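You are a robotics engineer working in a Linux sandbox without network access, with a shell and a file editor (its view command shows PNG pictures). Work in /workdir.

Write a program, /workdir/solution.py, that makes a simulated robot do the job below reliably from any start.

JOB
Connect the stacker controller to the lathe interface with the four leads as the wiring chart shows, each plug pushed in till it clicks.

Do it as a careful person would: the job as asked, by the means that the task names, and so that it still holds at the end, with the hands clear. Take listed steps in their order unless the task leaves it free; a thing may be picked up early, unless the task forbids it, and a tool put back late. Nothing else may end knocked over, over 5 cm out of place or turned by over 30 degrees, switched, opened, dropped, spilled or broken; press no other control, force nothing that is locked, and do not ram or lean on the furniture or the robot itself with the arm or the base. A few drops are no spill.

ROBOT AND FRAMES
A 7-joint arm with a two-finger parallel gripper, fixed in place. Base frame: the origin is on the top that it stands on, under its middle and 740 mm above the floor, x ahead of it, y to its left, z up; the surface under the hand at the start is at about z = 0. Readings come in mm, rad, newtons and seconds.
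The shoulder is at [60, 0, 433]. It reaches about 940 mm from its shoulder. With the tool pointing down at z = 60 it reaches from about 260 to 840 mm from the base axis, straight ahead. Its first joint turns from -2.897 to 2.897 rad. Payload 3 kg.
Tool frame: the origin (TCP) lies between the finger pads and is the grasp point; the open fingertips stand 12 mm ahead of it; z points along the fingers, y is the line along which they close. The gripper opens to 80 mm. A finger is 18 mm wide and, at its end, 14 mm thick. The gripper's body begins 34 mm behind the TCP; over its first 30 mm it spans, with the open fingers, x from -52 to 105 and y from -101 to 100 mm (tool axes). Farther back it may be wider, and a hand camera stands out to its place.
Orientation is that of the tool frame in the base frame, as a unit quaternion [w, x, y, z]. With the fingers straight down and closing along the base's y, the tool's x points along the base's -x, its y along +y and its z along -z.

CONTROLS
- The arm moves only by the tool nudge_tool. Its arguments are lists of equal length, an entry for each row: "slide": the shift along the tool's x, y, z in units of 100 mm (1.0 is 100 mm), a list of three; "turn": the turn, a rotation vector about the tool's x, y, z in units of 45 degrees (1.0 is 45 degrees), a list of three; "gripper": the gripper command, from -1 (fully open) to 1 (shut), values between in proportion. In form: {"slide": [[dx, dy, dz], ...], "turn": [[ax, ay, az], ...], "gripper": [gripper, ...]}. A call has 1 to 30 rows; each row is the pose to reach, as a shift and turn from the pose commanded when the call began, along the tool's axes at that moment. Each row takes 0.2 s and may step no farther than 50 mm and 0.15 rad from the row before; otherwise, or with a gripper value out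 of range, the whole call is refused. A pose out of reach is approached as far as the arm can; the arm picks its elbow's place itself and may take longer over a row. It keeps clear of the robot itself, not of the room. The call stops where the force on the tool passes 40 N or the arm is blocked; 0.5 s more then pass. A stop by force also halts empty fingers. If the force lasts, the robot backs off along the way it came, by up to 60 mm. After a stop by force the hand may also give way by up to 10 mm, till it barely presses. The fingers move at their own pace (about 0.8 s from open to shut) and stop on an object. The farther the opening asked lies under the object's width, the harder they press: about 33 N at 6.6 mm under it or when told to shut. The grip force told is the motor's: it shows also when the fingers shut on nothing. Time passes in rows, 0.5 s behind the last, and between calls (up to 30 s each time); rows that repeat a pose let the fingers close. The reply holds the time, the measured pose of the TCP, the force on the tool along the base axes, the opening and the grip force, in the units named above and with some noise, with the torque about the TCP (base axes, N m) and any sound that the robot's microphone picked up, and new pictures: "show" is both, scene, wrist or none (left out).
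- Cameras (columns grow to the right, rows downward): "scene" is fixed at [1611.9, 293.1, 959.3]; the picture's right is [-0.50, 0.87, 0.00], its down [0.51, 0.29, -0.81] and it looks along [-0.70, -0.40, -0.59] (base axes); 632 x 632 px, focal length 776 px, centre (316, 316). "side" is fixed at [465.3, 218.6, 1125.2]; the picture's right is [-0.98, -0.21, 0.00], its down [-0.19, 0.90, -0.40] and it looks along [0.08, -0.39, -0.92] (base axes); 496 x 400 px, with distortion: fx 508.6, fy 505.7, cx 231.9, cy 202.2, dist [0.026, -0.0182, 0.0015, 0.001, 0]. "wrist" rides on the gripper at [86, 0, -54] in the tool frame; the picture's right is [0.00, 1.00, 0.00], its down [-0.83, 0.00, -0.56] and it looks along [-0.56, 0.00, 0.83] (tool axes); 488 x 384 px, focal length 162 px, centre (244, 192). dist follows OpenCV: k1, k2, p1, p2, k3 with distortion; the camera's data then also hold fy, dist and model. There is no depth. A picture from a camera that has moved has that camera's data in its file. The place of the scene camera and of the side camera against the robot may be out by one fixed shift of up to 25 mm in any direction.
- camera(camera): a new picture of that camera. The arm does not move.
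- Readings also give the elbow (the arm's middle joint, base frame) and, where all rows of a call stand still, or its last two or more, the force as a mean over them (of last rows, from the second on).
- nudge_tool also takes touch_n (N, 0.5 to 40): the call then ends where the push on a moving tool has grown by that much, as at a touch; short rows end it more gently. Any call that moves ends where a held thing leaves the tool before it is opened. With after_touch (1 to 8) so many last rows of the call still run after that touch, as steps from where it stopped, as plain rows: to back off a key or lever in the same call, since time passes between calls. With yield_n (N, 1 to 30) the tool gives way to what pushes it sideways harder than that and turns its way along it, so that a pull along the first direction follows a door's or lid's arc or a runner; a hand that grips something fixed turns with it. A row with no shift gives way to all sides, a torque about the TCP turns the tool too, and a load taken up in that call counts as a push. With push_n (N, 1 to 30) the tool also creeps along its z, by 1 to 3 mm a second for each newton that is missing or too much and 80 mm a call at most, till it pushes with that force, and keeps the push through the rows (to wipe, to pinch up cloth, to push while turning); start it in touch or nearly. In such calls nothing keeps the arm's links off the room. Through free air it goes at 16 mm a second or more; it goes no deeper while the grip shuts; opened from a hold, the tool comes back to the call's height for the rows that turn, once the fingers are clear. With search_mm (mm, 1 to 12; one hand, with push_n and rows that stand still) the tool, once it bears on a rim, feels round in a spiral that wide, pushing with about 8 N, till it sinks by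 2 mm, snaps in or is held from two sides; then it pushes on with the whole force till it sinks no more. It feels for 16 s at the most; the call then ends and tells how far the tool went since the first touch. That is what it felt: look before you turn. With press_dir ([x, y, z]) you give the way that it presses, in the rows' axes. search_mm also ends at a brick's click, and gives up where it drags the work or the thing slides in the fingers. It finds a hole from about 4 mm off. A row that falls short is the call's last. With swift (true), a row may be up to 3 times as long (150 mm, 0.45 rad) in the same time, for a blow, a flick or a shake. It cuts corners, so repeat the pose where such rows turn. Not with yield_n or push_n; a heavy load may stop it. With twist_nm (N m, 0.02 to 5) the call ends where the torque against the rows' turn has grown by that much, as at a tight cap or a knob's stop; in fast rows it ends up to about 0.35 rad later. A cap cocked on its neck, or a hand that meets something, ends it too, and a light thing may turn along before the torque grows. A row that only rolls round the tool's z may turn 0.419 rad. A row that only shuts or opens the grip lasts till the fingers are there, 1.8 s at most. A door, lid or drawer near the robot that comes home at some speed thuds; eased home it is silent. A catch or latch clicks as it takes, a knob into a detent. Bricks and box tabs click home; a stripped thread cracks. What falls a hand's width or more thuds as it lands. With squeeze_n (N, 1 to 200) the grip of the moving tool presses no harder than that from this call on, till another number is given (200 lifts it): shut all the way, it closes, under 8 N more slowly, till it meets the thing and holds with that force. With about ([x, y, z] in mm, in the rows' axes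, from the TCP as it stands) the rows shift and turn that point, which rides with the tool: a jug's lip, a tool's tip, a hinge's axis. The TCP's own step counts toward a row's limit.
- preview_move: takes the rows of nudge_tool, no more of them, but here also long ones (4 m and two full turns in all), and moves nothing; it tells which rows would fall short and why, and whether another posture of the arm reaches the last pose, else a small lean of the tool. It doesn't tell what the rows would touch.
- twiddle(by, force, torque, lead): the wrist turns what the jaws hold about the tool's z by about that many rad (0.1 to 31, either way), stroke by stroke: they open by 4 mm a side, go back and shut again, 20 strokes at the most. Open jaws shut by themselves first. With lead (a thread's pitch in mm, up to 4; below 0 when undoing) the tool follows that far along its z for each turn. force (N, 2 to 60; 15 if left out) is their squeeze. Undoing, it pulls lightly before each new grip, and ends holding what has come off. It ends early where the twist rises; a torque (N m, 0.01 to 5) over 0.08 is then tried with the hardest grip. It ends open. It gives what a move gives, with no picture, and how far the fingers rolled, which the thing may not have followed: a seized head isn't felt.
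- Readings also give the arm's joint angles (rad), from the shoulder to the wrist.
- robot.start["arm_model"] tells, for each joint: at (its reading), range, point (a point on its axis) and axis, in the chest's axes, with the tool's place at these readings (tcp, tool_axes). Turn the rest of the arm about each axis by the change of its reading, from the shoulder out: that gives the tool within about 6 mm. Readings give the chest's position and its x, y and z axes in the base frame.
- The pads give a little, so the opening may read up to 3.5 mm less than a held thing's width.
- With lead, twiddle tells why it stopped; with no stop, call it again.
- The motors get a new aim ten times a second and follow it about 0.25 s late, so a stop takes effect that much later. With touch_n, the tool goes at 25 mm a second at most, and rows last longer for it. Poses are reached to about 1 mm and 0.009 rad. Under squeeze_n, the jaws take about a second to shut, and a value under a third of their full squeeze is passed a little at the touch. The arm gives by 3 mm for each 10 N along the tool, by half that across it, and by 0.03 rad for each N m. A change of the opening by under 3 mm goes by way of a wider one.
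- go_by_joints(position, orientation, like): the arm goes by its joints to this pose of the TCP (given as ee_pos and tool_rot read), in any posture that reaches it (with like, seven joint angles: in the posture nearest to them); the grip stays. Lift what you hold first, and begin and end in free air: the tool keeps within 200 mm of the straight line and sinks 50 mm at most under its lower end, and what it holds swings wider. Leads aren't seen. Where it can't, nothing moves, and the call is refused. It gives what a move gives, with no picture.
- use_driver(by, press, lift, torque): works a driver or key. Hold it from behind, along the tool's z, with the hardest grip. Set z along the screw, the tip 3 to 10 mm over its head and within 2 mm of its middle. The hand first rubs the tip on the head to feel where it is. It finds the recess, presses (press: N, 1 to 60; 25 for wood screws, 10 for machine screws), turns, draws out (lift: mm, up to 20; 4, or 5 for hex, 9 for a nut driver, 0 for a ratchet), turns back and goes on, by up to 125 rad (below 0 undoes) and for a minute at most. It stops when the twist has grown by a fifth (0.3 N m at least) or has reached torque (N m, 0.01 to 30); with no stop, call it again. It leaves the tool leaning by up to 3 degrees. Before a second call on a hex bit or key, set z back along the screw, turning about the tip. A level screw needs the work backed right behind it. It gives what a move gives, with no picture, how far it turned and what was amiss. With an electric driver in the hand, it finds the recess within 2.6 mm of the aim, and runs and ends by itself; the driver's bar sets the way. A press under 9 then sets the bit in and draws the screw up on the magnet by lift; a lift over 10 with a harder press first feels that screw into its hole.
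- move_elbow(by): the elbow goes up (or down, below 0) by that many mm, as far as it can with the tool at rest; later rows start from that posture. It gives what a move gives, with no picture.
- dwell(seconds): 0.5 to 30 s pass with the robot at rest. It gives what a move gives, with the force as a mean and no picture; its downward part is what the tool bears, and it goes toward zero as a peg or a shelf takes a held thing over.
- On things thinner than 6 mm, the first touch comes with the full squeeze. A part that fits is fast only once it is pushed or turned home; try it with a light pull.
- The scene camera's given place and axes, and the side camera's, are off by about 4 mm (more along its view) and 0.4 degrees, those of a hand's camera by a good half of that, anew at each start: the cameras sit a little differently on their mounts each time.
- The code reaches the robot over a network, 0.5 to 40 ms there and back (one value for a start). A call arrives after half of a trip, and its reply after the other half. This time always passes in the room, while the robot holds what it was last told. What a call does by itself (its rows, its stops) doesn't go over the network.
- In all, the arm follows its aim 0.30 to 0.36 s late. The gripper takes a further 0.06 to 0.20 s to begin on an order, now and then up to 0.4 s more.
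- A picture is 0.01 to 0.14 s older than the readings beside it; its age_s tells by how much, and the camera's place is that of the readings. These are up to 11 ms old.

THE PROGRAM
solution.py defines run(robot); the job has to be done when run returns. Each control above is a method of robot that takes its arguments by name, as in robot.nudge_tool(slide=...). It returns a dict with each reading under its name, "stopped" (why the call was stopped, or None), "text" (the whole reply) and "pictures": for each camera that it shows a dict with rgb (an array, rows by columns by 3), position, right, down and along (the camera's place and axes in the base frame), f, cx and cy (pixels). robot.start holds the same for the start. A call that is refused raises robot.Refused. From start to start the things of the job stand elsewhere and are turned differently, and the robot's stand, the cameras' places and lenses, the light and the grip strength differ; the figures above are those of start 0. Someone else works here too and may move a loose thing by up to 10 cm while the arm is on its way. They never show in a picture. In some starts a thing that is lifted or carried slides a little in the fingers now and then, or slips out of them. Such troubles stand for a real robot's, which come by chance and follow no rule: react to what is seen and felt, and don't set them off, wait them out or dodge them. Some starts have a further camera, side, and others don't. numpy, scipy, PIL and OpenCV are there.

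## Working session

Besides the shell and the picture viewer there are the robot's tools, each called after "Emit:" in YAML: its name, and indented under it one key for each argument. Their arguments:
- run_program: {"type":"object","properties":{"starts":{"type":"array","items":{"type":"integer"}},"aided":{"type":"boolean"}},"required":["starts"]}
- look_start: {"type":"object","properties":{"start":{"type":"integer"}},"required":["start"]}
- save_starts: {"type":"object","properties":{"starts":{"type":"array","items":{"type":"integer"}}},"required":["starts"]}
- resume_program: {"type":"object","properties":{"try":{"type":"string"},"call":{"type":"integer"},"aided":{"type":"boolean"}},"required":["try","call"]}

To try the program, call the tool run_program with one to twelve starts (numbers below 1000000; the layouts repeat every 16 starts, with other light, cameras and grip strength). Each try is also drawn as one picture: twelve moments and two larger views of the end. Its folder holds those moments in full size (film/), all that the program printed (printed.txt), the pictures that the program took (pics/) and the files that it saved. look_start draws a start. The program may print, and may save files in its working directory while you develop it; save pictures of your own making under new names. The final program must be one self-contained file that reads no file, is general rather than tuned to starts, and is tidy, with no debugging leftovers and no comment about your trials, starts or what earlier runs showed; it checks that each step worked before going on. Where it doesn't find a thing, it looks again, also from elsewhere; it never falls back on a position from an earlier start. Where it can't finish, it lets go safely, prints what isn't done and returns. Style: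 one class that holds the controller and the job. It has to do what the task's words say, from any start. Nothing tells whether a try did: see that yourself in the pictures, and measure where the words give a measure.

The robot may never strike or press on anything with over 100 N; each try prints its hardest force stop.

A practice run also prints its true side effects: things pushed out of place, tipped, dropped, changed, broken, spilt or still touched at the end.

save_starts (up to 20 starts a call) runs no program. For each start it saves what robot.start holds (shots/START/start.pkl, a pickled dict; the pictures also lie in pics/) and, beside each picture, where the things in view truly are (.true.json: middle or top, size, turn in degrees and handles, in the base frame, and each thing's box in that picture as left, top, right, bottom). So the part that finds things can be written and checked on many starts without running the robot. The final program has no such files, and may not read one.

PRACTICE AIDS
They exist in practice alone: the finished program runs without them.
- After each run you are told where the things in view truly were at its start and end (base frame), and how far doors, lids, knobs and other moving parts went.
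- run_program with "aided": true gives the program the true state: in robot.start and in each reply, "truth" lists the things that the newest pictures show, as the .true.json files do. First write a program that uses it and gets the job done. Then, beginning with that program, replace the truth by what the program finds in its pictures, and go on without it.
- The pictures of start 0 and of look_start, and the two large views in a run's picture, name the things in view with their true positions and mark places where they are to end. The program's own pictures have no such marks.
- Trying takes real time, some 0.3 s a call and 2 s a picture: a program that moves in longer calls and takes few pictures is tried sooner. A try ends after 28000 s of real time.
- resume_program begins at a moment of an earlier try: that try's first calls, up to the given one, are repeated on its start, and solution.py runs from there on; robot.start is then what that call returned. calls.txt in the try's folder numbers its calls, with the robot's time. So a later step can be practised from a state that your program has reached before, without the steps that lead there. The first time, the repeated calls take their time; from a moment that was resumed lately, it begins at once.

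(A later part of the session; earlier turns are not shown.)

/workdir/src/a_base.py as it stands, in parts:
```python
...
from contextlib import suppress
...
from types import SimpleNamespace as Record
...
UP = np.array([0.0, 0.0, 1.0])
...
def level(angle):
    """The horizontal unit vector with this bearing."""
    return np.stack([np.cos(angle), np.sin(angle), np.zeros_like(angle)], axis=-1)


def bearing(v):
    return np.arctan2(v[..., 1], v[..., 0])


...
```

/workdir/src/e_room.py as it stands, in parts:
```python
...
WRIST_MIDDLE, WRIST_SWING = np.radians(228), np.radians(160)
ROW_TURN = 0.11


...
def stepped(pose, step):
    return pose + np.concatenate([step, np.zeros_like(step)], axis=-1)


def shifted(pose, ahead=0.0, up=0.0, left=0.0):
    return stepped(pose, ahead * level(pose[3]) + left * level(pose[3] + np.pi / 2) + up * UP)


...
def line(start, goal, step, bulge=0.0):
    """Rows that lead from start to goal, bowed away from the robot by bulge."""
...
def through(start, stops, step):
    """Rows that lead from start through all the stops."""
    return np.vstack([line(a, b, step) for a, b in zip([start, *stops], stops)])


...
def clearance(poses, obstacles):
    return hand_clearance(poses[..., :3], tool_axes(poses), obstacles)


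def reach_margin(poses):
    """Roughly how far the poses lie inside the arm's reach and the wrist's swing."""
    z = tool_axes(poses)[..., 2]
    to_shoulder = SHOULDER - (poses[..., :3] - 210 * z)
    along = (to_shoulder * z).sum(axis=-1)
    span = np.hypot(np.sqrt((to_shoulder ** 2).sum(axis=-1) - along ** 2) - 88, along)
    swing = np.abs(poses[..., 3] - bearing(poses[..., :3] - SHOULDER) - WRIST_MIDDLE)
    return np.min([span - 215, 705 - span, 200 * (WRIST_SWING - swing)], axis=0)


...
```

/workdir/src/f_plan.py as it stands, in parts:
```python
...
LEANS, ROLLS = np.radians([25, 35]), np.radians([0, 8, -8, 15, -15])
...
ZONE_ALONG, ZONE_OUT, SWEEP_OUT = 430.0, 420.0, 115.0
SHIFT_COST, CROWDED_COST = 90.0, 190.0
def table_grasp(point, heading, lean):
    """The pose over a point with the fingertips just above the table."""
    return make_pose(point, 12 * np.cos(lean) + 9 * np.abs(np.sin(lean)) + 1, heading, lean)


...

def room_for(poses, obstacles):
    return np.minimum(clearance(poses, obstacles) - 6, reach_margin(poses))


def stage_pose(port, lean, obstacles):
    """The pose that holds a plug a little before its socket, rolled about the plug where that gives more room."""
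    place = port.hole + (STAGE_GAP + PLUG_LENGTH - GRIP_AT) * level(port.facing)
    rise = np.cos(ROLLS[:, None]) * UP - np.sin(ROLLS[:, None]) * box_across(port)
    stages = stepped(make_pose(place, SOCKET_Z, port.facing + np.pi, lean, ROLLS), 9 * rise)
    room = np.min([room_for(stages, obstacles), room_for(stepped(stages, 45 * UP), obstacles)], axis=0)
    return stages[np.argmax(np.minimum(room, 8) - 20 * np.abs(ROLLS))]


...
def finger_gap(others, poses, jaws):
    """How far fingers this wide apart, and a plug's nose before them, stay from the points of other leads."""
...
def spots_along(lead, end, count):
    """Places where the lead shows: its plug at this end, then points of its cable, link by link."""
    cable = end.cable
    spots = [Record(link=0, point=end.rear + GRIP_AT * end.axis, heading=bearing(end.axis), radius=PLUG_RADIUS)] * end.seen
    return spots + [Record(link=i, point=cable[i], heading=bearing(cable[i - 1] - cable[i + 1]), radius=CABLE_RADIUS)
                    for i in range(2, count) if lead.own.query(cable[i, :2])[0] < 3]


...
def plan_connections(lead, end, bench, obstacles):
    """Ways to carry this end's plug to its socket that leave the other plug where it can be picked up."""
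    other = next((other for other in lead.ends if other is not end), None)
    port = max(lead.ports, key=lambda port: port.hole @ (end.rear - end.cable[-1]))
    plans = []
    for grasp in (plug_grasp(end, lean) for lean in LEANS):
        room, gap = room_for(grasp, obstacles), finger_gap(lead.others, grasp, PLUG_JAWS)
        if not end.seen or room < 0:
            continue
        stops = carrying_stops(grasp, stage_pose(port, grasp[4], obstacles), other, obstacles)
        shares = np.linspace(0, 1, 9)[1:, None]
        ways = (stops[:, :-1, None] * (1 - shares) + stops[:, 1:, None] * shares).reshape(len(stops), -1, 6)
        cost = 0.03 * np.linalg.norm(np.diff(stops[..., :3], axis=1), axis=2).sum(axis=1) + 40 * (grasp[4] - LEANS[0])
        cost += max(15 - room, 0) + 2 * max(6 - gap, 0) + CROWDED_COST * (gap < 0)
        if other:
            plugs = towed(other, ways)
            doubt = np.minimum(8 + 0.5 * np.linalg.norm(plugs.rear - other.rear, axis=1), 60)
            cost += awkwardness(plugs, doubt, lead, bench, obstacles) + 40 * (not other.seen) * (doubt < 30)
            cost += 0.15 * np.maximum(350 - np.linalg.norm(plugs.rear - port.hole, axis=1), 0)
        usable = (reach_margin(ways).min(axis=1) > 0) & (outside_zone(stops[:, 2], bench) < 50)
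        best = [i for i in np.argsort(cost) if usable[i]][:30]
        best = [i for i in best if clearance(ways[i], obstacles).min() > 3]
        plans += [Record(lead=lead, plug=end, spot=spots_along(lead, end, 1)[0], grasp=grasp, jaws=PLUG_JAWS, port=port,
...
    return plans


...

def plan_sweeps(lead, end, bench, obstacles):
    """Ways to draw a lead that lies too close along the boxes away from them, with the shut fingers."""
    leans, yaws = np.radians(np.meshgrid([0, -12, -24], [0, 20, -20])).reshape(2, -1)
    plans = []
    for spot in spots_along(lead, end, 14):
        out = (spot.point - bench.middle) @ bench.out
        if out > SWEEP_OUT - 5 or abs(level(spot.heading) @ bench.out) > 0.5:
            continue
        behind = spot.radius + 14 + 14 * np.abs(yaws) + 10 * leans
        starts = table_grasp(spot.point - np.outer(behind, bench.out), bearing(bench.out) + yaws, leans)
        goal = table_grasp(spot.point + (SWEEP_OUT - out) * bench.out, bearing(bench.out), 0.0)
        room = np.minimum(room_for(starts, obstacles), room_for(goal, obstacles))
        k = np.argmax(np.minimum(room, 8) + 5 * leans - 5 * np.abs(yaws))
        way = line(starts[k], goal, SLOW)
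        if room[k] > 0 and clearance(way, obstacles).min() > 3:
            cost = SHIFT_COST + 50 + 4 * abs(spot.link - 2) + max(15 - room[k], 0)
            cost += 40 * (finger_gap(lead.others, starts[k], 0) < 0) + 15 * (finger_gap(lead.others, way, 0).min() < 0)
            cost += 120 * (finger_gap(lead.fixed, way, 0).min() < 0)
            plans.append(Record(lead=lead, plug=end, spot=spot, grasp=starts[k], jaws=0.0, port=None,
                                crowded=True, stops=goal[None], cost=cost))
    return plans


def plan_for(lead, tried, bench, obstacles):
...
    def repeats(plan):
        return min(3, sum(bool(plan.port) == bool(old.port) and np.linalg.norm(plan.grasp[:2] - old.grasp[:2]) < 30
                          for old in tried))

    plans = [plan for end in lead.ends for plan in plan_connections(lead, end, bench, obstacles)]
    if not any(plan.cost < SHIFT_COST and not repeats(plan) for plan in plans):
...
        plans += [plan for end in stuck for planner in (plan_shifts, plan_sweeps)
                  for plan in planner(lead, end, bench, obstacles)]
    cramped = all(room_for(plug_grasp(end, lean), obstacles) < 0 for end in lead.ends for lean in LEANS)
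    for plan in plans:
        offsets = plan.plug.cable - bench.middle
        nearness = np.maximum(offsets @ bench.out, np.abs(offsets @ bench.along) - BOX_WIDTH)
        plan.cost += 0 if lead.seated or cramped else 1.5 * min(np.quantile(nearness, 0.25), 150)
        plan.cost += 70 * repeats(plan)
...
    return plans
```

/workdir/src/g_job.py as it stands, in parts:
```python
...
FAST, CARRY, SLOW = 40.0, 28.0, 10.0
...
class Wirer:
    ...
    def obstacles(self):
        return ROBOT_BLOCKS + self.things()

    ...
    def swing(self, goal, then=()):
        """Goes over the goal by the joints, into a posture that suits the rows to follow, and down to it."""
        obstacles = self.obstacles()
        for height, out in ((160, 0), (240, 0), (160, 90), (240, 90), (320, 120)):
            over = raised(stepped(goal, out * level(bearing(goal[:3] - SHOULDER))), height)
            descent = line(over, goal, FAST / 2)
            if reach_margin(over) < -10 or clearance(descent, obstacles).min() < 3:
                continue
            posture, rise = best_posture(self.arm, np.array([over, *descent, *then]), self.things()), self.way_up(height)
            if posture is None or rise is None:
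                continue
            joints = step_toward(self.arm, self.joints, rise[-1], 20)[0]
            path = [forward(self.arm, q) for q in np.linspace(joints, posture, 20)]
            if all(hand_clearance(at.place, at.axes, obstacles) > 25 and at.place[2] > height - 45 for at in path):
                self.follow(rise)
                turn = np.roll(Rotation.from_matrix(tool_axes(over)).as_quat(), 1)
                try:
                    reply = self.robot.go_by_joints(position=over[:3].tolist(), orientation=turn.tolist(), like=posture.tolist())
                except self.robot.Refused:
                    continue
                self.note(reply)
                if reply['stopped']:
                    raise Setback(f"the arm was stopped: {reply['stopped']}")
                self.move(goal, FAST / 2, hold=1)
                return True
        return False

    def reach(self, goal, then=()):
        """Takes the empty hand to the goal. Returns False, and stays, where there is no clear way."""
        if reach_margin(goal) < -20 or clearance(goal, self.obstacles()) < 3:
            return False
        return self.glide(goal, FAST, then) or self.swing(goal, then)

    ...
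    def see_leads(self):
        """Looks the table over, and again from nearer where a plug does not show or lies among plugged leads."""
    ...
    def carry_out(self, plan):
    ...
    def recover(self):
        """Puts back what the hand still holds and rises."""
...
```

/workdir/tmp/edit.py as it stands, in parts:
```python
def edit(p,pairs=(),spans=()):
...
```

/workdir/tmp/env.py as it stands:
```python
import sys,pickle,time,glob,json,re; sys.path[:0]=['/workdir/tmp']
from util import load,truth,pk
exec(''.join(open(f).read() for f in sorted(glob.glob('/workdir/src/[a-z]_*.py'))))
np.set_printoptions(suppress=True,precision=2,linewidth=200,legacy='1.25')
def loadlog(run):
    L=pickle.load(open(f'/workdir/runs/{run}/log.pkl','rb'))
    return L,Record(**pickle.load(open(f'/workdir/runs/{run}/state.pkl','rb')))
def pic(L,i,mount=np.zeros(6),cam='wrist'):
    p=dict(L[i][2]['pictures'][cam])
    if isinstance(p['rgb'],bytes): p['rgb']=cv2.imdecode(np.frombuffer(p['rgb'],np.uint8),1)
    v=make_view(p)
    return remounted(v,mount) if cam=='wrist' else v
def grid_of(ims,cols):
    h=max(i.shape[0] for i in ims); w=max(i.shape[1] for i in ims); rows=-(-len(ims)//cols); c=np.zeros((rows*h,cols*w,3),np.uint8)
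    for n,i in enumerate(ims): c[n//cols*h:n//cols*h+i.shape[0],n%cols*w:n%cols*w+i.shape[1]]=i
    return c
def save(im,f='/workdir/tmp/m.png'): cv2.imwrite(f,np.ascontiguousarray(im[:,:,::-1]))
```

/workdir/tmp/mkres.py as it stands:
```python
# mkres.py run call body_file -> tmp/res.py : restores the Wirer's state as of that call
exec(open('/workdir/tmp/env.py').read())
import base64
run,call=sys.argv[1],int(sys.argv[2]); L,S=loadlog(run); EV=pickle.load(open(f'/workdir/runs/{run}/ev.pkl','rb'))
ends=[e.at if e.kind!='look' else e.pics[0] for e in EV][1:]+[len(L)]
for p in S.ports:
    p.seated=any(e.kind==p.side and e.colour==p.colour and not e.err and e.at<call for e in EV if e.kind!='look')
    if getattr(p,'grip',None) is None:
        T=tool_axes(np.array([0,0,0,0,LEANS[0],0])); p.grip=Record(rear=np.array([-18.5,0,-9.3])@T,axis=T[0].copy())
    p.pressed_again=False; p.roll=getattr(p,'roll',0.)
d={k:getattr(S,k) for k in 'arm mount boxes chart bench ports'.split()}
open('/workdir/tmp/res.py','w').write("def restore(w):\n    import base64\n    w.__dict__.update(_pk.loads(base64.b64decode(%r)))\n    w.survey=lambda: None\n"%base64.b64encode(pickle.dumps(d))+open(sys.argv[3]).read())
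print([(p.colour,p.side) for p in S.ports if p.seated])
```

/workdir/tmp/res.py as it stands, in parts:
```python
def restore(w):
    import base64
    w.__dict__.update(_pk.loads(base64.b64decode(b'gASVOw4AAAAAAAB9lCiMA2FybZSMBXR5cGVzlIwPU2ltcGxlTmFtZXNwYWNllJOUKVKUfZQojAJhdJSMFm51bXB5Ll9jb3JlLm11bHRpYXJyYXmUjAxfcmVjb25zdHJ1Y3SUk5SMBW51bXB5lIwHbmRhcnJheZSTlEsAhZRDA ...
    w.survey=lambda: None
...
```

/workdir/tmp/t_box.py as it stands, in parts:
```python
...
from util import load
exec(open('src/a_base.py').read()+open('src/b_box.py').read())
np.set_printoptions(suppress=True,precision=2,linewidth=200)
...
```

```bash
cd /workdir && cat > tmp/e1.py <<'EOF'
exec(open('/workdir/tmp/edit.py').read())
edit('src/e_room.py', pairs=[("def reach_margin(poses):", "def reach_margin(poses, nearest=EASY_SPAN):"),
("span - 215,", "span - nearest,"), ("ROW_TURN = 0.11\n", "EASY_SPAN, TIGHT_SPAN = 215.0, 165.0\nROW_TURN = 0.11\n")])
edit('src/f_plan.py', pairs=[
("""def room_for(poses, obstacles):
    return np.minimum(clearance(poses, obstacles) - 6, reach_margin(poses))""", """def room_for(poses, obstacles, nearest=EASY_SPAN):
    return np.minimum(clearance(poses, obstacles) - 4, reach_margin(poses, nearest))"""),
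("    room = np.min([room_for(stages, obstacles), room_for(stepped(stages, 45 * UP), obstacles)], axis=0)\n    return stages[np.argmax(np.minimum(room, 8) - 20 * np.abs(ROLLS))]",
 "    room = np.min([room_for(stepped(stages, up * UP), obstacles, TIGHT_SPAN) for up in (0, 45)], axis=0)\n    return stages[np.argmax(np.minimum(room, 10) - 20 * np.abs(ROLLS))]"),
("        usable = (reach_margin(ways).min(axis=1) > 0) &", "        cost += 0.3 * np.maximum(-reach_margin(ways).min(axis=1), 0)\n        usable = (reach_margin(ways, TIGHT_SPAN).min(axis=1) > 0) &"),
("clearance(ways[i], obstacles).min() > 3]", "clearance(ways[i], obstacles).min() > 2]"),
], spans=[("def plan_sweeps(", "def plan_for(", '''def plan_sweeps(lead, end, bench, obstacles):
    """Ways to draw a lead that lies too close along the boxes away from them, with the shut fingers."""
    plans = []
    for spot, (turn, leans) in product(spots_along(lead, end, 14), ((0, [0, -12, -24]), (np.pi, [25, 35, 45]))):
        out = (spot.point - bench.middle) @ bench.out
        if out > SWEEP_OUT - 5 or abs(level(spot.heading) @ bench.out) > 0.5:
            continue
        leans, yaws = np.radians(np.meshgrid(leans, [0, 20, -20])).reshape(2, -1)
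        behind = spot.radius * (1 + np.abs(leans)) + 13 + 14 * np.abs(yaws) - 10 * np.abs(leans)
        starts = table_grasp(spot.point - np.outer(behind, bench.out), bearing(bench.out) + turn + yaws, leans)
        goals = stepped(starts, np.outer(SWEEP_OUT - out + behind, bench.out))
        room = np.minimum(room_for(starts, obstacles), room_for(goals, obstacles))
        ease = np.minimum(room, 10) - 20 * np.abs(leans) - 5 * np.abs(yaws)
        for k in [k for k in np.argsort(-ease) if room[k] > 0][:1]:
            way = line(starts[k], goals[k], SLOW)
            cost = SHIFT_COST + 55 - ease[k] + 4 * abs(spot.link - 2) + 40 * (finger_gap(lead.others, starts[k], 0) < 0)
            cost += 15 * (finger_gap(lead.others, way, 0).min() < 0) + 120 * (finger_gap(lead.fixed, way, 0).min() < 0)
            plans.append(Record(lead=lead, plug=end, spot=spot, grasp=starts[k], jaws=0.0, port=None,
                                crowded=True, stops=goals[k, None], cost=cost))
    return plans


''')])
edit('src/a_base.py', pairs=[("islice, permutations","islice, permutations, product")])
edit('src/g_job.py', pairs=[("if reach_margin(goal) < -20 or clearance(goal, self.obstacles()) < 3:", "if reach_margin(goal, TIGHT_SPAN) < -10 or clearance(goal, self.obstacles()) < 2:"),
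("if reach_margin(over) < -10 or clearance(descent, obstacles).min() < 3:", "if reach_margin(over) < -10 or clearance(descent, obstacles).min() < 2:")])
EOF
python3 tmp/e1.py;  for a in "018_start15 12" "018_start7 8" "018_start7 22"; do echo "== $a"; python3 tmp/why.py $a 4 | grep -A4 "^yellow\|^blue\|^green"; done
cat > tmp/body.py <<'EOF'
def main(w):
    restore(w)
    for colour, want, links in TESTS:
        obs = w.obstacles(); lead = [l for l in w.see_leads() if l.colour == colour][0]
        plans = [p for e in lead.ends for p in plan_sweeps(lead, e, w.bench, obs) if p.spot.link in links and (p.grasp[4] > 0.1) == (want > 0)]
        for p in sorted(plans, key=lambda p: p.cost):
            p.grasp[:] = table_grasp(p.grasp[:3], p.grasp[3], np.radians(want)); p.stops[0] = table_grasp(p.stops[0, :3], p.stops[0, 3], np.radians(want))
            above = shifted(p.grasp, up=40)
            if clearance(p.grasp, obs) > 3 and w.reach(above, then=through(above, [p.grasp, *p.stops], FAST)):
                try: w.carry_out(p)
                except Setback as e: print(e); w.recover()
                break
    w.see_leads()
TESTS = [('red', 45, (3, 4, 5)), ('red', 35, (2, 3, 4)), ('red', -24, range(6, 14))]
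EOF
python3 tmp/mkres.py 018_start10 16 tmp/body.py && tmp/build.sh res; sed -n 14,19p runs/018_start10/calls.txt; grep -n -m1 -B2 -A2 "> see_leads" runs/018_start10/log.txt | cut -c1-100
```

```text
== 018_start15 12
yellow [((-303, 57), 180, True, 27, [4, 55, 58, -9, 77, 58]), ((213, 27), 0, True, 27, [-40, 28, 58, -42, 28, 58])]
    S 172 (-322, 57) lean 0 -> (-375, 4) roll 0 68 [-1.1  0.6  0.3  2.7 -2.4  0.2  0.8]
== 018_start7 8
green [((95, 148), 0, True, 27, [24, 54, -2, 32, 54, -2]), ((-402, 98), 172, False, 27, [-49, 9, 58, -50, 16, 58])]
    C 379 (114, 148) lean 25 -> (270, 418) roll 0 360 None
    C 389 (114, 148) lean 25 -> (337, 425) roll 0 260 None
    C 396 (114, 148) lean 35 -> (270, 418) roll 0 360 None
    C 396 (114, 148) lean 35 -> (337, 425) roll 0 260 None
blue [((-49, 315), -173, True, 27, [100, 130, 58, 116, 166, 58])]
    C 14 (-68, 312) lean 25 -> (-120, 154) roll 8 110 [-0.7  0.7  0.6  2.6 -0.9  0.6  0.7]
    C 16 (-68, 312) lean 25 -> (-63, 137) roll 8 110 [-0.2  0.6  0.3  2.7 -0.5  0.4  0.4]
    C 18 (-68, 312) lean 25 -> (-63, 137) roll 8 180 [-0.2  0.6  0.3  2.7 -0.5  0.4  0.4]
    C 19 (-68, 312) lean 35 -> (-120, 154) roll 15 110 [-0.2  0.6  0.3  2.6 -0.3  0.7  0.3]
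== 018_start7 22
green [((-203, 40), 172, True, 27, [-39, 79, 58, -47, 106, 58])]
blue [((-89, 370), -150, True, 27, [62, 113, 58, 77, 148, 58])]
    C 17 (-106, 361) lean 25 -> (-75, 160) roll 8 110 [-0.   0.5  0.3  2.7 -0.7  0.4  0.4]
    C 17 (-106, 361) lean 25 -> (-134, 171) roll 8 110 [-0.4  0.7  0.6  2.7 -1.   0.6  0.7]
    C 19 (-106, 361) lean 25 -> (-75, 160) roll 8 180 [-0.   0.5  0.3  2.7 -0.7  0.4  0.4]
    C 20 (-106, 361) lean 25 -> (-6, 146) roll 8 110 [-0.   0.5  0.3  2.7 -0.7  0.4  0.4]
[]
built
14 31.6 s camera
15 36.0 s nudge_tool
16 36.0 s camera
17 39.8 s nudge_tool
18 39.9 s camera
19 42.5 s nudge_tool
23-= best_pairing [[1, 3, 0, 2], 4.24] (0.0s)
24-= best_pairing [[1, 3, 0, 2], 1.06] (0.0s)
25:> see_leads
26-   #17 nudge 10  t 39.8 [556.2, -403.2, 215.4] F [0.2, 1.4, 0.5] w 22.3 j [-1.   0.7  0.5  1.7 -0
27-   #18 camera pic 18
```

Emit:
resume_program:
  try: "018_start10"
  call: 16

```text
start 10: the program ran to its end; ended at 116 s after 45 calls; force stops 0; side effects: none; picture: runs/019_start10/film.png
truly, at the start (base frame, mm): yellow lead middle [362.0, -455.0, 3.0]; yellow plug middle [554.0, -665.0, 7.0], turned -137.0 degrees; yellow plug middle [170.0, -244.0, 7.0], turned -136.0 degrees; blue lead middle [473.0, -378.0, 5.0]; blue plug middle [644.0, -597.0, 7.0], turned 58.0 degrees; blue plug middle [313.0, -149.0, 7.0], turned -130.0 degrees; red lead middle [255.0, -435.0, 3.0]; red plug middle [450.0, -642.0, 7.0], turned -136.0 degrees; red plug middle [61.0, -227.0, 7.0], turned -136.0 degrees; green lead middle [425.0, -331.0, 3.0]; green plug middle [655.0, -499.0, 7.0], turned -122.0 degrees; green plug middle [197.0, -161.0, 7.0], turned -125.0 degrees
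truly, at the end (base frame, mm): yellow lead middle [363.0, -454.0, 3.0]; yellow plug middle [554.0, -665.0, 7.0], turned -136.0 degrees; yellow plug middle [183.0, -234.0, 7.0], turned -144.0 degrees; blue lead middle [473.0, -378.0, 5.0]; blue plug middle [644.0, -597.0, 7.0], turned 58.0 degrees; blue plug middle [313.0, -149.0, 7.0], turned -130.0 degrees; red lead middle [272.0, -414.0, 3.0]; red plug middle [446.0, -638.0, 7.0], turned -138.0 degrees; red plug middle [73.0, -215.0, 7.0], turned -122.0 degrees; green lead middle [425.0, -331.0, 3.0]; green plug middle [655.0, -499.0, 7.0], turned -122.0 degrees; green plug middle [197.0, -161.0, 7.0], turned -125.0 degrees
the lead caught on something
the lead caught on something
real 66 calls 45
```

```bash
cd /workdir && grep -v "^= see" runs/019_start10/log.txt | cut -c1-170 | grep -A9 "PLAN" | head -50; python3 tmp/maps.py 019_start10
```

```text
@ PLAN 1 red sweep cost 154 [ 110.  -299.3   15.8  205.1   45.     0. ] top 16
> take
   #6 camera pic 6
   #7 nudge 4  t 48.0 [107.5, -304.3, 33.5] F [-0.5, 0.1, 0.8] w 0.4 j [-1.3  0.7  0.1  2.6 -1.7  0.9  0.1]  
   #8 nudge 2  t 49.1 [107.1, -302.0, 33.3] F [-0.6, 0.3, 0.0] w 0.4 j [-1.3  0.7  0.1  2.6 -1.7  0.9  0.1]  
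   #9 nudge 7 {'touch_n': 3} t 51.1 [106.6, -300.3, 15.8] F [0.8, 0.8, 0.4] w 0.4 j [-1.3  0.7  0.1  2.5 -1.7  0.9  0.2]  
   #10 nudge 3 {'touch_n': 5.0} t 52.6 [115.1, -293.3, 15.8] F [0.4, 0.3, -0.2] w 0.4 j [-1.3  0.7  0.1  2.5 -1.7  0.9  0.2]  stopped in row 1: the force on the tool chan
   #11 nudge 1  t 53.4 [125.0, -281.5, 16.9] F [-0.5, -1.3, 1.1] w 0.4 j [-1.2  0.7  0.2  2.6 -1.7  0.9  0.2]  
! plan the lead caught on something
> recover
--
@ PLAN 3 red sweep cost 150 [ 122.6 -281.7   16.   225.1   35.     0. ] top 16
> take
   #19 camera pic 19
   #20 nudge 4  t 69.6 [119.8, -284.1, 32.6] F [0.5, -0.1, 0.1] w 0.0 j [-1.3  0.6  0.1  2.7 -2.1  0.7  0.2]  
   #21 nudge 7 {'touch_n': 3} t 71.6 [119.9, -285.6, 16.6] F [0.6, 0.8, 0.7] w 0.0 j [-1.3  0.7  0.1  2.6 -2.1  0.7  0.2]  
   #22 nudge 3 {'touch_n': 5.0} t 73.7 [136.3, -265.5, 16.4] F [-0.5, -0.9, 0.1] w 0.0 j [-1.3  0.7  0.1  2.6 -2.1  0.8  0.2]  stopped in row 3: the force on the tool cha
   #23 nudge 1  t 74.5 [130.2, -274.3, 16.0] F [0.1, -0.1, 0.2] w 0.0 j [-1.3  0.7  0.1  2.6 -2.1  0.8  0.2]  
! plan the lead caught on something
> recover
   #24 nudge 3  t 76.2 [130.2, -274.2, 15.9] F [0.1, 0.9, -0.6] w 8.0 j [-1.3  0.7  0.1  2.6 -2.1  0.8  0.2]  
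--
@ PLAN 5 red sweep cost 155 [ 181.9 -331.8   15.6   45.1  -24.     0. ] top 16
> take
   #32 camera pic 32
   #33 nudge 4  t 95.2 [180.6, -331.8, 33.3] F [0.0, -0.2, 0.3] w 0.0 j [-0.4  0.9 -0.5  2.7  0.2 -0.3  1.5]  
   #34 nudge 2  t 96.3 [179.8, -333.1, 33.1] F [-0.7, -0.7, 0.2] w 0.0 j [-0.4  0.9 -0.5  2.7  0.2 -0.3  1.5]  
   #35 nudge 7 {'touch_n': 3} t 98.8 [180.9, -332.8, 14.8] F [0.2, -0.1, 0.9] w 0.0 j [-0.4  0.9 -0.4  2.7  0.2 -0.4  1.5]  stopped in row 7: the force on the tool change
   #36 nudge 2  t 99.8 [180.8, -332.4, 16.0] F [-0.3, 0.0, 0.8] w 0.0 j [-0.4  0.9 -0.4  2.7  0.2 -0.4  1.5]  
   #37 nudge 2 {'touch_n': 5.0} t 101.5 [196.5, -317.4, 16.0] F [0.7, 0.5, 0.0] w 0.0 j [-0.3  0.9 -0.4  2.7  0.2 -0.3  1.5]  
   #38 nudge 1 {'touch_n': 3} t 102.4 [196.3, -317.3, 16.8] F [-0.5, -0.5, 0.2] w 0.0 j [-0.3  0.9 -0.4  2.7  0.2 -0.3  1.5]  
   #39 nudge 3  t 103.8 [196.4, -317.3, 16.8] F [-0.2, -0.1, -0.9] w 8.1 j [-0.3  0.9 -0.4  2.7  0.2 -0.3  1.5]  
```

View /workdir/tmp/m.png

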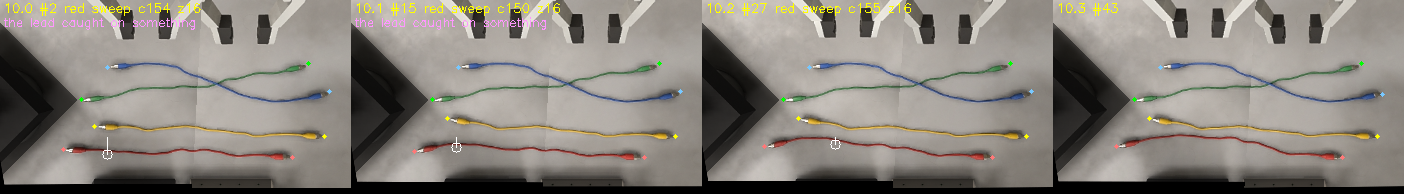

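```bash
cd /workdir && ls && wc -l src/*.py && cat tmp/build.sh && cat src/a_base.py
```

```text
__pycache__
pics
runs
shots
solution.py
src
start0
tmp
  121 src/a_base.py
  126 src/b_box.py
   91 src/c_chart.py
  146 src/d_leads.py
  119 src/e_room.py
   69 src/e_sarm.py
  245 src/f_plan.py
  526 src/g_job.py
 1443 total
#!/bin/bash
cd /workdir; cat src/[a-y]_*.py tmp/dbg.py tmp/${1:-main}.py > solution.py; python3 -m py_compile solution.py && echo built
"""Wires the stacker controller to the lathe interface as the wiring chart shows.

Lengths are in mm, forces in N and angles in rad unless a name says otherwise.
"""
from contextlib import suppress
from itertools import combinations, islice, permutations, product
from types import SimpleNamespace as Record

import cv2
import numpy as np
from scipy import ndimage
from scipy.optimize import least_squares
from scipy.spatial import cKDTree
from scipy.spatial.transform import Rotation

UP = np.array([0.0, 0.0, 1.0])
SHOULDER = np.array([60.0, 0.0, 433.0])

# Hue and full strength of each lead's colour in the log-chroma plane.
COLOURS = {'red': (np.radians(34), 0.95), 'yellow': (np.radians(81), 1.15),
           'green': (np.radians(162), 0.5), 'blue': (np.radians(-114), 0.76)}


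# ---------------------------------------------------------------- geometry

def unit(v):
    return v / np.linalg.norm(v)


def level(angle):
    """The horizontal unit vector with this bearing."""
    return np.stack([np.cos(angle), np.sin(angle), np.zeros_like(angle)], axis=-1)


def bearing(v):
    return np.arctan2(v[..., 1], v[..., 0])


def wrap(angle):
    return (angle + np.pi) % (2 * np.pi) - np.pi


def at_height(point, z):
    return np.array([point[0], point[1], z])


# ---------------------------------------------------------------- pictures

def make_view(picture):
    return Record(rgb=picture['rgb'], place=np.array(picture['position'], float),
                  axes=np.column_stack([picture['right'], picture['down'], picture['along']]),
                  f=float(picture['f']), centre=np.array([picture['cx'], picture['cy']]) - 0.5)


def project(view, points):
    """Pixel indices (column, row) of points; those behind the camera land outside."""
    local = (np.asarray(points) - view.place) @ view.axes
    depth = local[..., 2:]
    return np.where(depth > 1, view.centre + view.f * local[..., :2] / np.maximum(depth, 1), -999)


def sample(view, image, points, outside=0.0):
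    """The image's values where a 2-D array of points appears in the view."""
    uv = np.clip(project(view, points), -999, 9999).astype(np.float32)
    return cv2.remap(image, uv[..., 0], uv[..., 1], cv2.INTER_LINEAR,
                     borderMode=cv2.BORDER_CONSTANT, borderValue=(outside,) * 4)


def plane_grid(middle, across, down, width, height, step):
    """Points on a rectangle, as rows by columns by 3."""
    a = np.arange(-width / 2, width / 2 + step / 2, step)
    b = np.arange(-height / 2, height / 2 + step / 2, step)
    return middle + a[None, :, None] * across + b[:, None, None] * down


def chroma(rgb):
    """Log-chroma strength and hue, with each pixel's surroundings taken as neutral."""
    log = np.log(rgb.astype(np.float32) + 12)
    ab = np.dstack([0.866 * (log[..., 0] - log[..., 1]),
                    (log[..., 0] + log[..., 1]) / 2 - log[..., 2]])
    for channel in np.moveaxis(ab, 2, 0):
        usual = cv2.medianBlur(np.clip(channel * 100 + 128.5, 0, 255).astype(np.uint8), 75)
        channel -= (usual.astype(np.float32) - 128) / 100
    return np.hypot(ab[..., 0], ab[..., 1]), np.arctan2(ab[..., 1], ab[..., 0])


def colour_images(rgb):
    """For each lead, how fully each pixel has its colour (0 to about 1)."""
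    strength, hue = chroma(rgb)
    images = {}
    for name, (own_hue, full) in COLOURS.items():
        off = np.abs(wrap(hue - own_hue)) / np.radians(17 if name in ('red', 'yellow') else 30)
        images[name] = (strength / full * np.clip(2.5 - 2 * off, 0, 1)).astype(np.float32)
    return images


def find_work_area(view):
    """Middle, lengthwise direction and points of the leads in a far view, or None."""
    grid = plane_grid(4 * UP, level(0), level(np.pi / 2), 2000, 2000, 2.5)
    within = np.linalg.norm(grid, axis=2) < 980
    found = []
    for image in colour_images(view.rgb).values():
        top = sample(view, image, grid)
        thin = cv2.morphologyEx(top, cv2.MORPH_TOPHAT, np.ones((7, 7), np.uint8))
        broad = cv2.dilate(cv2.erode(top, np.ones((11, 11))), np.ones((21, 21))) > 0.12
        for threshold in (0.25, 0.18, 0.12):
            mask = (thin > threshold) & within & ~broad
            count, labels = cv2.connectedComponents(cv2.dilate(mask.astype(np.uint8), np.ones((9, 9))))
            parts = [grid[mask & (labels == i)] for i in range(1, count)]
            parts = [p for p in parts if len(p) > 150 and 420 < np.linalg.norm(np.ptp(p, axis=0)) < 700]
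            if parts:
                found.append(max(parts, key=len))
                break
    middles = np.array([p.mean(axis=0) for p in found])
    found = [p for p, m in zip(found, middles) if (np.linalg.norm(middles - m, axis=1) < 280).sum() > 1]
    if not found:
        return None
    points = np.vstack(found)
    middle = at_height(points.mean(axis=0), 0)
    along = np.linalg.svd(np.vstack([p - p.mean(axis=0) for p in found]), full_matrices=False)[2][0]
    return Record(middle=middle, along=level(bearing(along * np.sign(along @ middle))), points=points)
```

```bash
cd /workdir && cat src/f_plan.py
```

```text
# ---------------------------------------------------------------- planning
# A plan holds a spot on a lead, the grasp there and its opening (none for a sweep), the stops that
# the hand then passes, a cost, and the port if it ends at one.

LEANS, ROLLS = np.radians([25, 35]), np.radians([0, 8, -8, 15, -15])
GRIP_AT = 19.0
PLUG_JAWS, CABLE_JAWS = 22.0, 14.0
STAGE_GAP = 35.0
STIFF_PART = 70.0
ZONE_ALONG, ZONE_OUT, SWEEP_OUT = 430.0, 420.0, 115.0
SHIFT_COST, CROWDED_COST = 90.0, 190.0


def table_grasp(point, heading, lean):
    """The pose over a point with the fingertips just above the table."""
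    return make_pose(point, 12 * np.cos(lean) + 9 * np.abs(np.sin(lean)) + 1, heading, lean)


def plug_grasp(plug, lean):
    return table_grasp(plug.rear + GRIP_AT * plug.axis, bearing(plug.axis), lean)


def room_for(poses, obstacles, nearest=EASY_SPAN):
    return np.minimum(clearance(poses, obstacles) - 4, reach_margin(poses, nearest))


def stage_pose(port, lean, obstacles):
    """The pose that holds a plug a little before its socket, rolled about the plug where that gives more room."""
    place = port.hole + (STAGE_GAP + PLUG_LENGTH - GRIP_AT) * level(port.facing)
    rise = np.cos(ROLLS[:, None]) * UP - np.sin(ROLLS[:, None]) * box_across(port)
    stages = stepped(make_pose(place, SOCKET_Z, port.facing + np.pi, lean, ROLLS), 9 * rise)
    room = np.min([room_for(stepped(stages, up * UP), obstacles, TIGHT_SPAN) for up in (0, 45)], axis=0)
    return stages[np.argmax(np.minimum(room, 10) - 20 * np.abs(ROLLS))]


def pose_for_plug(held, port, depth, rise=0.0):
    """The pose that brings the tip of the plug in the hand this deep into the socket, in line with it."""
    tip = port.hole - depth * level(port.facing) + rise * UP
    heading = port.facing + np.pi + np.arcsin(held.axis[1])
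    pose = make_pose(tip, 0, heading, np.arctan2(held.axis[2], held.axis[0]), port.roll)
    pose[:3] = tip - tool_axes(pose) @ (held.rear + PLUG_LENGTH * held.axis)
    return pose


def covered(tops, grid, colours, share=0.4):
    """The points that leads of these colours cover in the maps, for looking up."""
    return cKDTree(grid[np.max([top * (name in colours) for name, top in tops.items()], axis=0) > share][:, :2])


def finger_gap(others, poses, jaws):
    """How far fingers this wide apart, and a plug's nose before them, stay from the points of other leads."""
    outline = [(ahead, left) for ahead in (-9, 2, 13) for left in np.linspace(-jaws / 2 - 14, jaws / 2 + 14, 9)]
    outline = np.array(outline + [(ahead, left) for ahead in (20, 28) for left in (-3, 3)] * (jaws == PLUG_JAWS))
    ahead, left = level(poses[..., None, 3]), level(poses[..., None, 3] + np.pi / 2)
    points = poses[..., None, :3] + outline[:, :1] * ahead + outline[:, 1:] * left
    return others.query(points[..., :2], distance_upper_bound=60)[0].min(axis=-1).clip(max=60) - 2.5


def free_ends(top, grid, plugs, seated):
    """A lead's free ends, each with the cable's line from there on, whether its plug was recognised or not."""
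    def unseen(cable):
        return Record(rear=cable[0], axis=unit(cable[0] - cable[1]), cable=cable, seen=False)

    ends = [Record(rear=plug.rear, axis=plug.axis, seen=True,
                   cable=trace_cable(top, grid, plug.rear[None], bearing(-plug.axis[None]), CABLE_LENGTH))
            for plug in plugs]
    if seated and not ends:
        starts = at_height(seated[0].hole, PLUG_RADIUS) + 90 * level(seated[0].facing) + fan((8, 16, 24, 32))
        ends = [unseen(trace_cable(top, grid, starts, np.full(len(starts), seated[0].facing), CABLE_LENGTH - 40)[::-1])]
    if not ends and top.max() > 0.3:
        thickest = grid.reshape(-1, 3)[cv2.GaussianBlur(top, (0, 0), 2).argmax()]
        ends = [unseen(trace_cable(top, grid, np.tile(thickest, (6, 1)), np.arange(6.0), CABLE_LENGTH))]
    return ends + [unseen(ends[0].cable[::-1])] if len(ends) == 1 and not seated else ends


def spots_along(lead, end, count):
    """Places where the lead shows: its plug at this end, then points of its cable, link by link."""
    cable = end.cable
    spots = [Record(link=0, point=end.rear + GRIP_AT * end.axis, heading=bearing(end.axis), radius=PLUG_RADIUS)] * end.seen
    return spots + [Record(link=i, point=cable[i], heading=bearing(cable[i - 1] - cable[i + 1]), radius=CABLE_RADIUS)
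                    for i in range(2, count) if lead.own.query(cable[i, :2])[0] < 3]


def outside_zone(points, bench):
    offsets = points[..., :3] - bench.middle
    return np.max([np.abs(offsets @ bench.along) - ZONE_ALONG, offsets @ bench.out - ZONE_OUT, -offsets @ bench.out], axis=0)


def awkwardness(plugs, doubt, lead, bench, obstacles):
    """How hard it is to pick up plugs that lie like these, give or take the doubt."""
    grasps = plug_grasp(plugs, LEANS[0])
    room, gap = room_for(grasps, obstacles), finger_gap(lead.others, grasps, PLUG_JAWS)
    return (1.5 * np.clip(doubt - room, 0, 150) + 60 * (room < 0) + np.maximum(doubt / 2 - gap, 0) + 25 * (gap < 1)
            + 3 * np.maximum(outside_zone(plugs.rear, bench), 0))


def leash(z):
    """How far from under the hand's stiff end of a lead its other plug can lie."""
    return np.sqrt(np.maximum((CABLE_LENGTH + 2 * GRIP_AT - STIFF_PART) ** 2 - z ** 2, 1))


def towed(plug, ways):
    """Where a plug comes to lie when the lead's other plug is carried along each of the ways."""
    rear = np.tile(plug.rear, (len(ways), 1))
    nose = rear + PLUG_LENGTH * plug.axis
    for hand in np.moveaxis(ways, 1, 0):
        anchor = hand[:, :3] - STIFF_PART * level(hand[:, 3])
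        anchor[:, 2] = rear[:, 2]
        away = np.linalg.norm(rear - anchor, axis=1)
        rear = anchor + (rear - anchor) * np.minimum(leash(hand[:, 2]) / away, 1)[:, None]
        nose = rear + PLUG_LENGTH * level(bearing(nose - rear))
    return Record(rear=rear, axis=(nose - rear) / PLUG_LENGTH)


def fan(distances):
    """Level steps of these lengths in all directions, and no step."""
    return np.vstack([0 * UP] + [d * level(np.radians(np.arange(0, 360, 22.5))) for d in distances])


def carrying_stops(grasp, stage, other, obstacles):
    """Choices of stops from a grasp to before a socket: low ones, and high ones that tow the other plug."""
    outward = level(bearing((grasp + stage)[:3] / 2 - SHOULDER))
    overs = [shifted(stage, ahead, up, left) for ahead, up, left in ((-25, 60, 0), (0, 45, 0), (0, 45, 60), (0, 45, -60))]
    lift, over = shifted(grasp, up=45), max(overs, key=lambda over: min(room_for(over, obstacles), 10))
    between = lift + np.array([[0.2], [0.65]]) * (over - lift)
    stops = [[lift, *(raised(stop, z) for stop in stepped(between, bow * outward)), over, stage]
             for z in (110, 180) for bow in (0, 60, 130)]
    for z in (260, 360, 440) if other else ():
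        toward = unit(other.rear - at_height(grasp, PLUG_RADIUS))
        peel = raised(stepped(grasp, 0.8 * (leash(0) - leash(z)) * toward), z)
        stops += [[lift, peel, stepped(peel, step), over, stage] for step in fan((70, 140, 220, 300, 400))
                  if level(bearing(other.rear - peel[:3] - step)) @ other.axis > 0]
    return np.array(stops)


def plan_connections(lead, end, bench, obstacles):
    """Ways to carry this end's plug to its socket that leave the other plug where it can be picked up."""
    other = next((other for other in lead.ends if other is not end), None)
    port = max(lead.ports, key=lambda port: port.hole @ (end.rear - end.cable[-1]))
    plans = []
    for grasp in (plug_grasp(end, lean) for lean in LEANS):
        room, gap = room_for(grasp, obstacles), finger_gap(lead.others, grasp, PLUG_JAWS)
        if not end.seen or room < 0:
            continue
        stops = carrying_stops(grasp, stage_pose(port, grasp[4], obstacles), other, obstacles)
        shares = np.linspace(0, 1, 9)[1:, None]
        ways = (stops[:, :-1, None] * (1 - shares) + stops[:, 1:, None] * shares).reshape(len(stops), -1, 6)
        cost = 0.03 * np.linalg.norm(np.diff(stops[..., :3], axis=1), axis=2).sum(axis=1) + 40 * (grasp[4] - LEANS[0])
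        cost += max(15 - room, 0) + 2 * max(6 - gap, 0) + CROWDED_COST * (gap < 0)
        if other:
            plugs = towed(other, ways)
            doubt = np.minimum(8 + 0.5 * np.linalg.norm(plugs.rear - other.rear, axis=1), 60)
            cost += awkwardness(plugs, doubt, lead, bench, obstacles) + 40 * (not other.seen) * (doubt < 30)
            cost += 0.15 * np.maximum(350 - np.linalg.norm(plugs.rear - port.hole, axis=1), 0)
        cost += 0.3 * np.maximum(-reach_margin(ways).min(axis=1), 0)
        usable = (reach_margin(ways, TIGHT_SPAN).min(axis=1) > 0) & (outside_zone(stops[:, 2], bench) < 50)
        best = [i for i in np.argsort(cost) if usable[i]][:30]
        best = [i for i in best if clearance(ways[i], obstacles).min() > 2]
        plans += [Record(lead=lead, plug=end, spot=spots_along(lead, end, 1)[0], grasp=grasp, jaws=PLUG_JAWS, port=port,
                         crowded=gap < 0, stops=stops[i], cost=cost[i]) for i in best[:4] + best[6:15:4]]
    return plans


def plan_shifts(lead, end, bench, obstacles):
    """Ways to take the lead at or near this end and lay the end where its plug can be picked up."""
    steps, turns = np.repeat(fan((40, 75, 110, 150)), 5, axis=0), np.tile(np.radians([-50, -25, 0, 25, 50]), 65)
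    effort, plans = SHIFT_COST + 37 + 0.12 * np.linalg.norm(steps, axis=1), []
    for other in lead.ends:
        if np.linalg.norm(other.rear - end.rear) > 0.85 * CABLE_LENGTH:
            along = unit(other.rear - end.rear)
            dragged = Record(rear=other.rear + 0.8 * np.outer(steps @ along, along), axis=other.axis)
            trouble = awkwardness(dragged, 30, lead, bench, obstacles)
            effort += 0.4 * (trouble - trouble[0]) + 0.2 * np.maximum(steps @ along, 0)
    for spot in spots_along(lead, end, 18):
        point, link, jaws = spot.point, spot.link, CABLE_JAWS if spot.link else PLUG_JAWS
        grasps = np.array([table_grasp(point, spot.heading + turn, lean) for lean in (0.0, *LEANS) for turn in (0, np.pi)])
        room, gap = room_for(grasps, obstacles), finger_gap(lead.others, grasps, jaws)
        ease = np.minimum(room, 25) + 2 * np.minimum(gap, 6) - 10 * grasps[:, 4] - CROWDED_COST * (gap < 0)
        for k in [k for k in np.argsort(-ease) if room[k] > 0][:2]:
            goals = stepped(grasps[k], steps) + np.outer(turns, np.arange(6) == 3)
            plugs = Record(rear=point + steps + Rotation.from_rotvec(np.outer(turns, UP)).apply(end.rear - point),
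                           axis=level(bearing(end.axis) + turns))
            inward = end.cable[min(link + 12, len(end.cable) - 1)]
            bend = wrap(bearing(point + steps - inward) - bearing(point - inward) - turns)
            sideways = np.abs(steps @ level(spot.heading + np.pi / 2)) + link * LINK * np.abs(turns)
            cost = effort - ease[k] + awkwardness(plugs, 30 + 2 * link, lead, bench, obstacles) + 2 * link
            cost += 30 * bend ** 2 + 0.5 * sideways * (link / 10) ** 2
            cost += np.maximum(4 - finger_gap(lead.others, goals, jaws), 0)
            cost += 120 * (finger_gap(lead.fixed, np.linspace(grasps[k], goals, 9), jaws).min(axis=0) < 0)
            usable = (room_for(goals, obstacles) > 10) & (np.linalg.norm(plugs.rear - end.rear, axis=1) > 35)
            for port in lead.seated:
                usable &= np.linalg.norm(point + steps - port.hole, axis=1) < CABLE_LENGTH - link * LINK - 10
            for i in [i for i in np.argsort(cost) if usable[i]][:10]:
                stops = np.array([shifted(grasps[k], up=55), shifted(goals[i], up=55), shifted(goals[i], up=15)])
                if clearance(through(grasps[k], stops, SLOW), obstacles).min() > 3:
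                    plans.append(Record(lead=lead, plug=end, spot=spot, grasp=grasps[k], jaws=jaws, port=None,
                                        crowded=gap[k] < 0, stops=stops, cost=cost[i]))
                    break
    return plans


def plan_sweeps(lead, end, bench, obstacles):
    """Ways to draw a lead that lies too close along the boxes away from them, with the shut fingers."""
    plans = []
    for spot, (turn, leans) in product(spots_along(lead, end, 14), ((0, [0, -12, -24]), (np.pi, [25, 35, 45]))):
        out = (spot.point - bench.middle) @ bench.out
        if out > SWEEP_OUT - 5 or abs(level(spot.heading) @ bench.out) > 0.5:
            continue
        leans, yaws = np.radians(np.meshgrid(leans, [0, 20, -20])).reshape(2, -1)
        behind = spot.radius * (1 + np.abs(leans)) + 13 + 14 * np.abs(yaws) - 10 * np.abs(leans)
        starts = table_grasp(spot.point - np.outer(behind, bench.out), bearing(bench.out) + turn + yaws, leans)
        goals = stepped(starts, np.outer(SWEEP_OUT - out + behind, bench.out))
        room = np.minimum(room_for(starts, obstacles), room_for(goals, obstacles))
        ease = np.minimum(room, 10) - 20 * np.abs(leans) - 5 * np.abs(yaws)
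        for k in [k for k in np.argsort(-ease) if room[k] > 0][:1]:
            way = line(starts[k], goals[k], SLOW)
            cost = SHIFT_COST + 55 - ease[k] + 4 * abs(spot.link - 2) + 40 * (finger_gap(lead.others, starts[k], 0) < 0)
            cost += 15 * (finger_gap(lead.others, way, 0).min() < 0) + 120 * (finger_gap(lead.fixed, way, 0).min() < 0)
            plans.append(Record(lead=lead, plug=end, spot=spot, grasp=starts[k], jaws=0.0, port=None,
                                crowded=True, stops=goals[k, None], cost=cost))
    return plans


def plan_for(lead, tried, bench, obstacles):
    """The ways to go on with a lead. Those like ones already tried cost more. Half connected leads
    come first, then those with no room for the hand at either plug, then those close before the sockets."""
    def repeats(plan):
        return min(3, sum(bool(plan.port) == bool(old.port) and np.linalg.norm(plan.grasp[:2] - old.grasp[:2]) < 30
                          for old in tried))

    plans = [plan for end in lead.ends for plan in plan_connections(lead, end, bench, obstacles)]
    if not any(plan.cost < SHIFT_COST and not repeats(plan) for plan in plans):
        stuck = [end for end in lead.ends if all(plan.plug is not end or plan.crowded or repeats(plan) for plan in plans)]
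        plans += [plan for end in stuck for planner in (plan_shifts, plan_sweeps)
                  for plan in planner(lead, end, bench, obstacles)]
    cramped = all(room_for(plug_grasp(end, lean), obstacles) < 0 for end in lead.ends for lean in LEANS)
    for plan in plans:
        offsets = plan.plug.cable - bench.middle
        nearness = np.maximum(offsets @ bench.out, np.abs(offsets @ bench.along) - BOX_WIDTH)
        plan.cost += 0 if lead.seated or cramped else 1.5 * min(np.quantile(nearness, 0.25), 150)
        plan.cost += 70 * repeats(plan)
        plan.cost += 0 if plan.port else 25 * sum(not old.port and old.begun for old in tried)
    return plans
```

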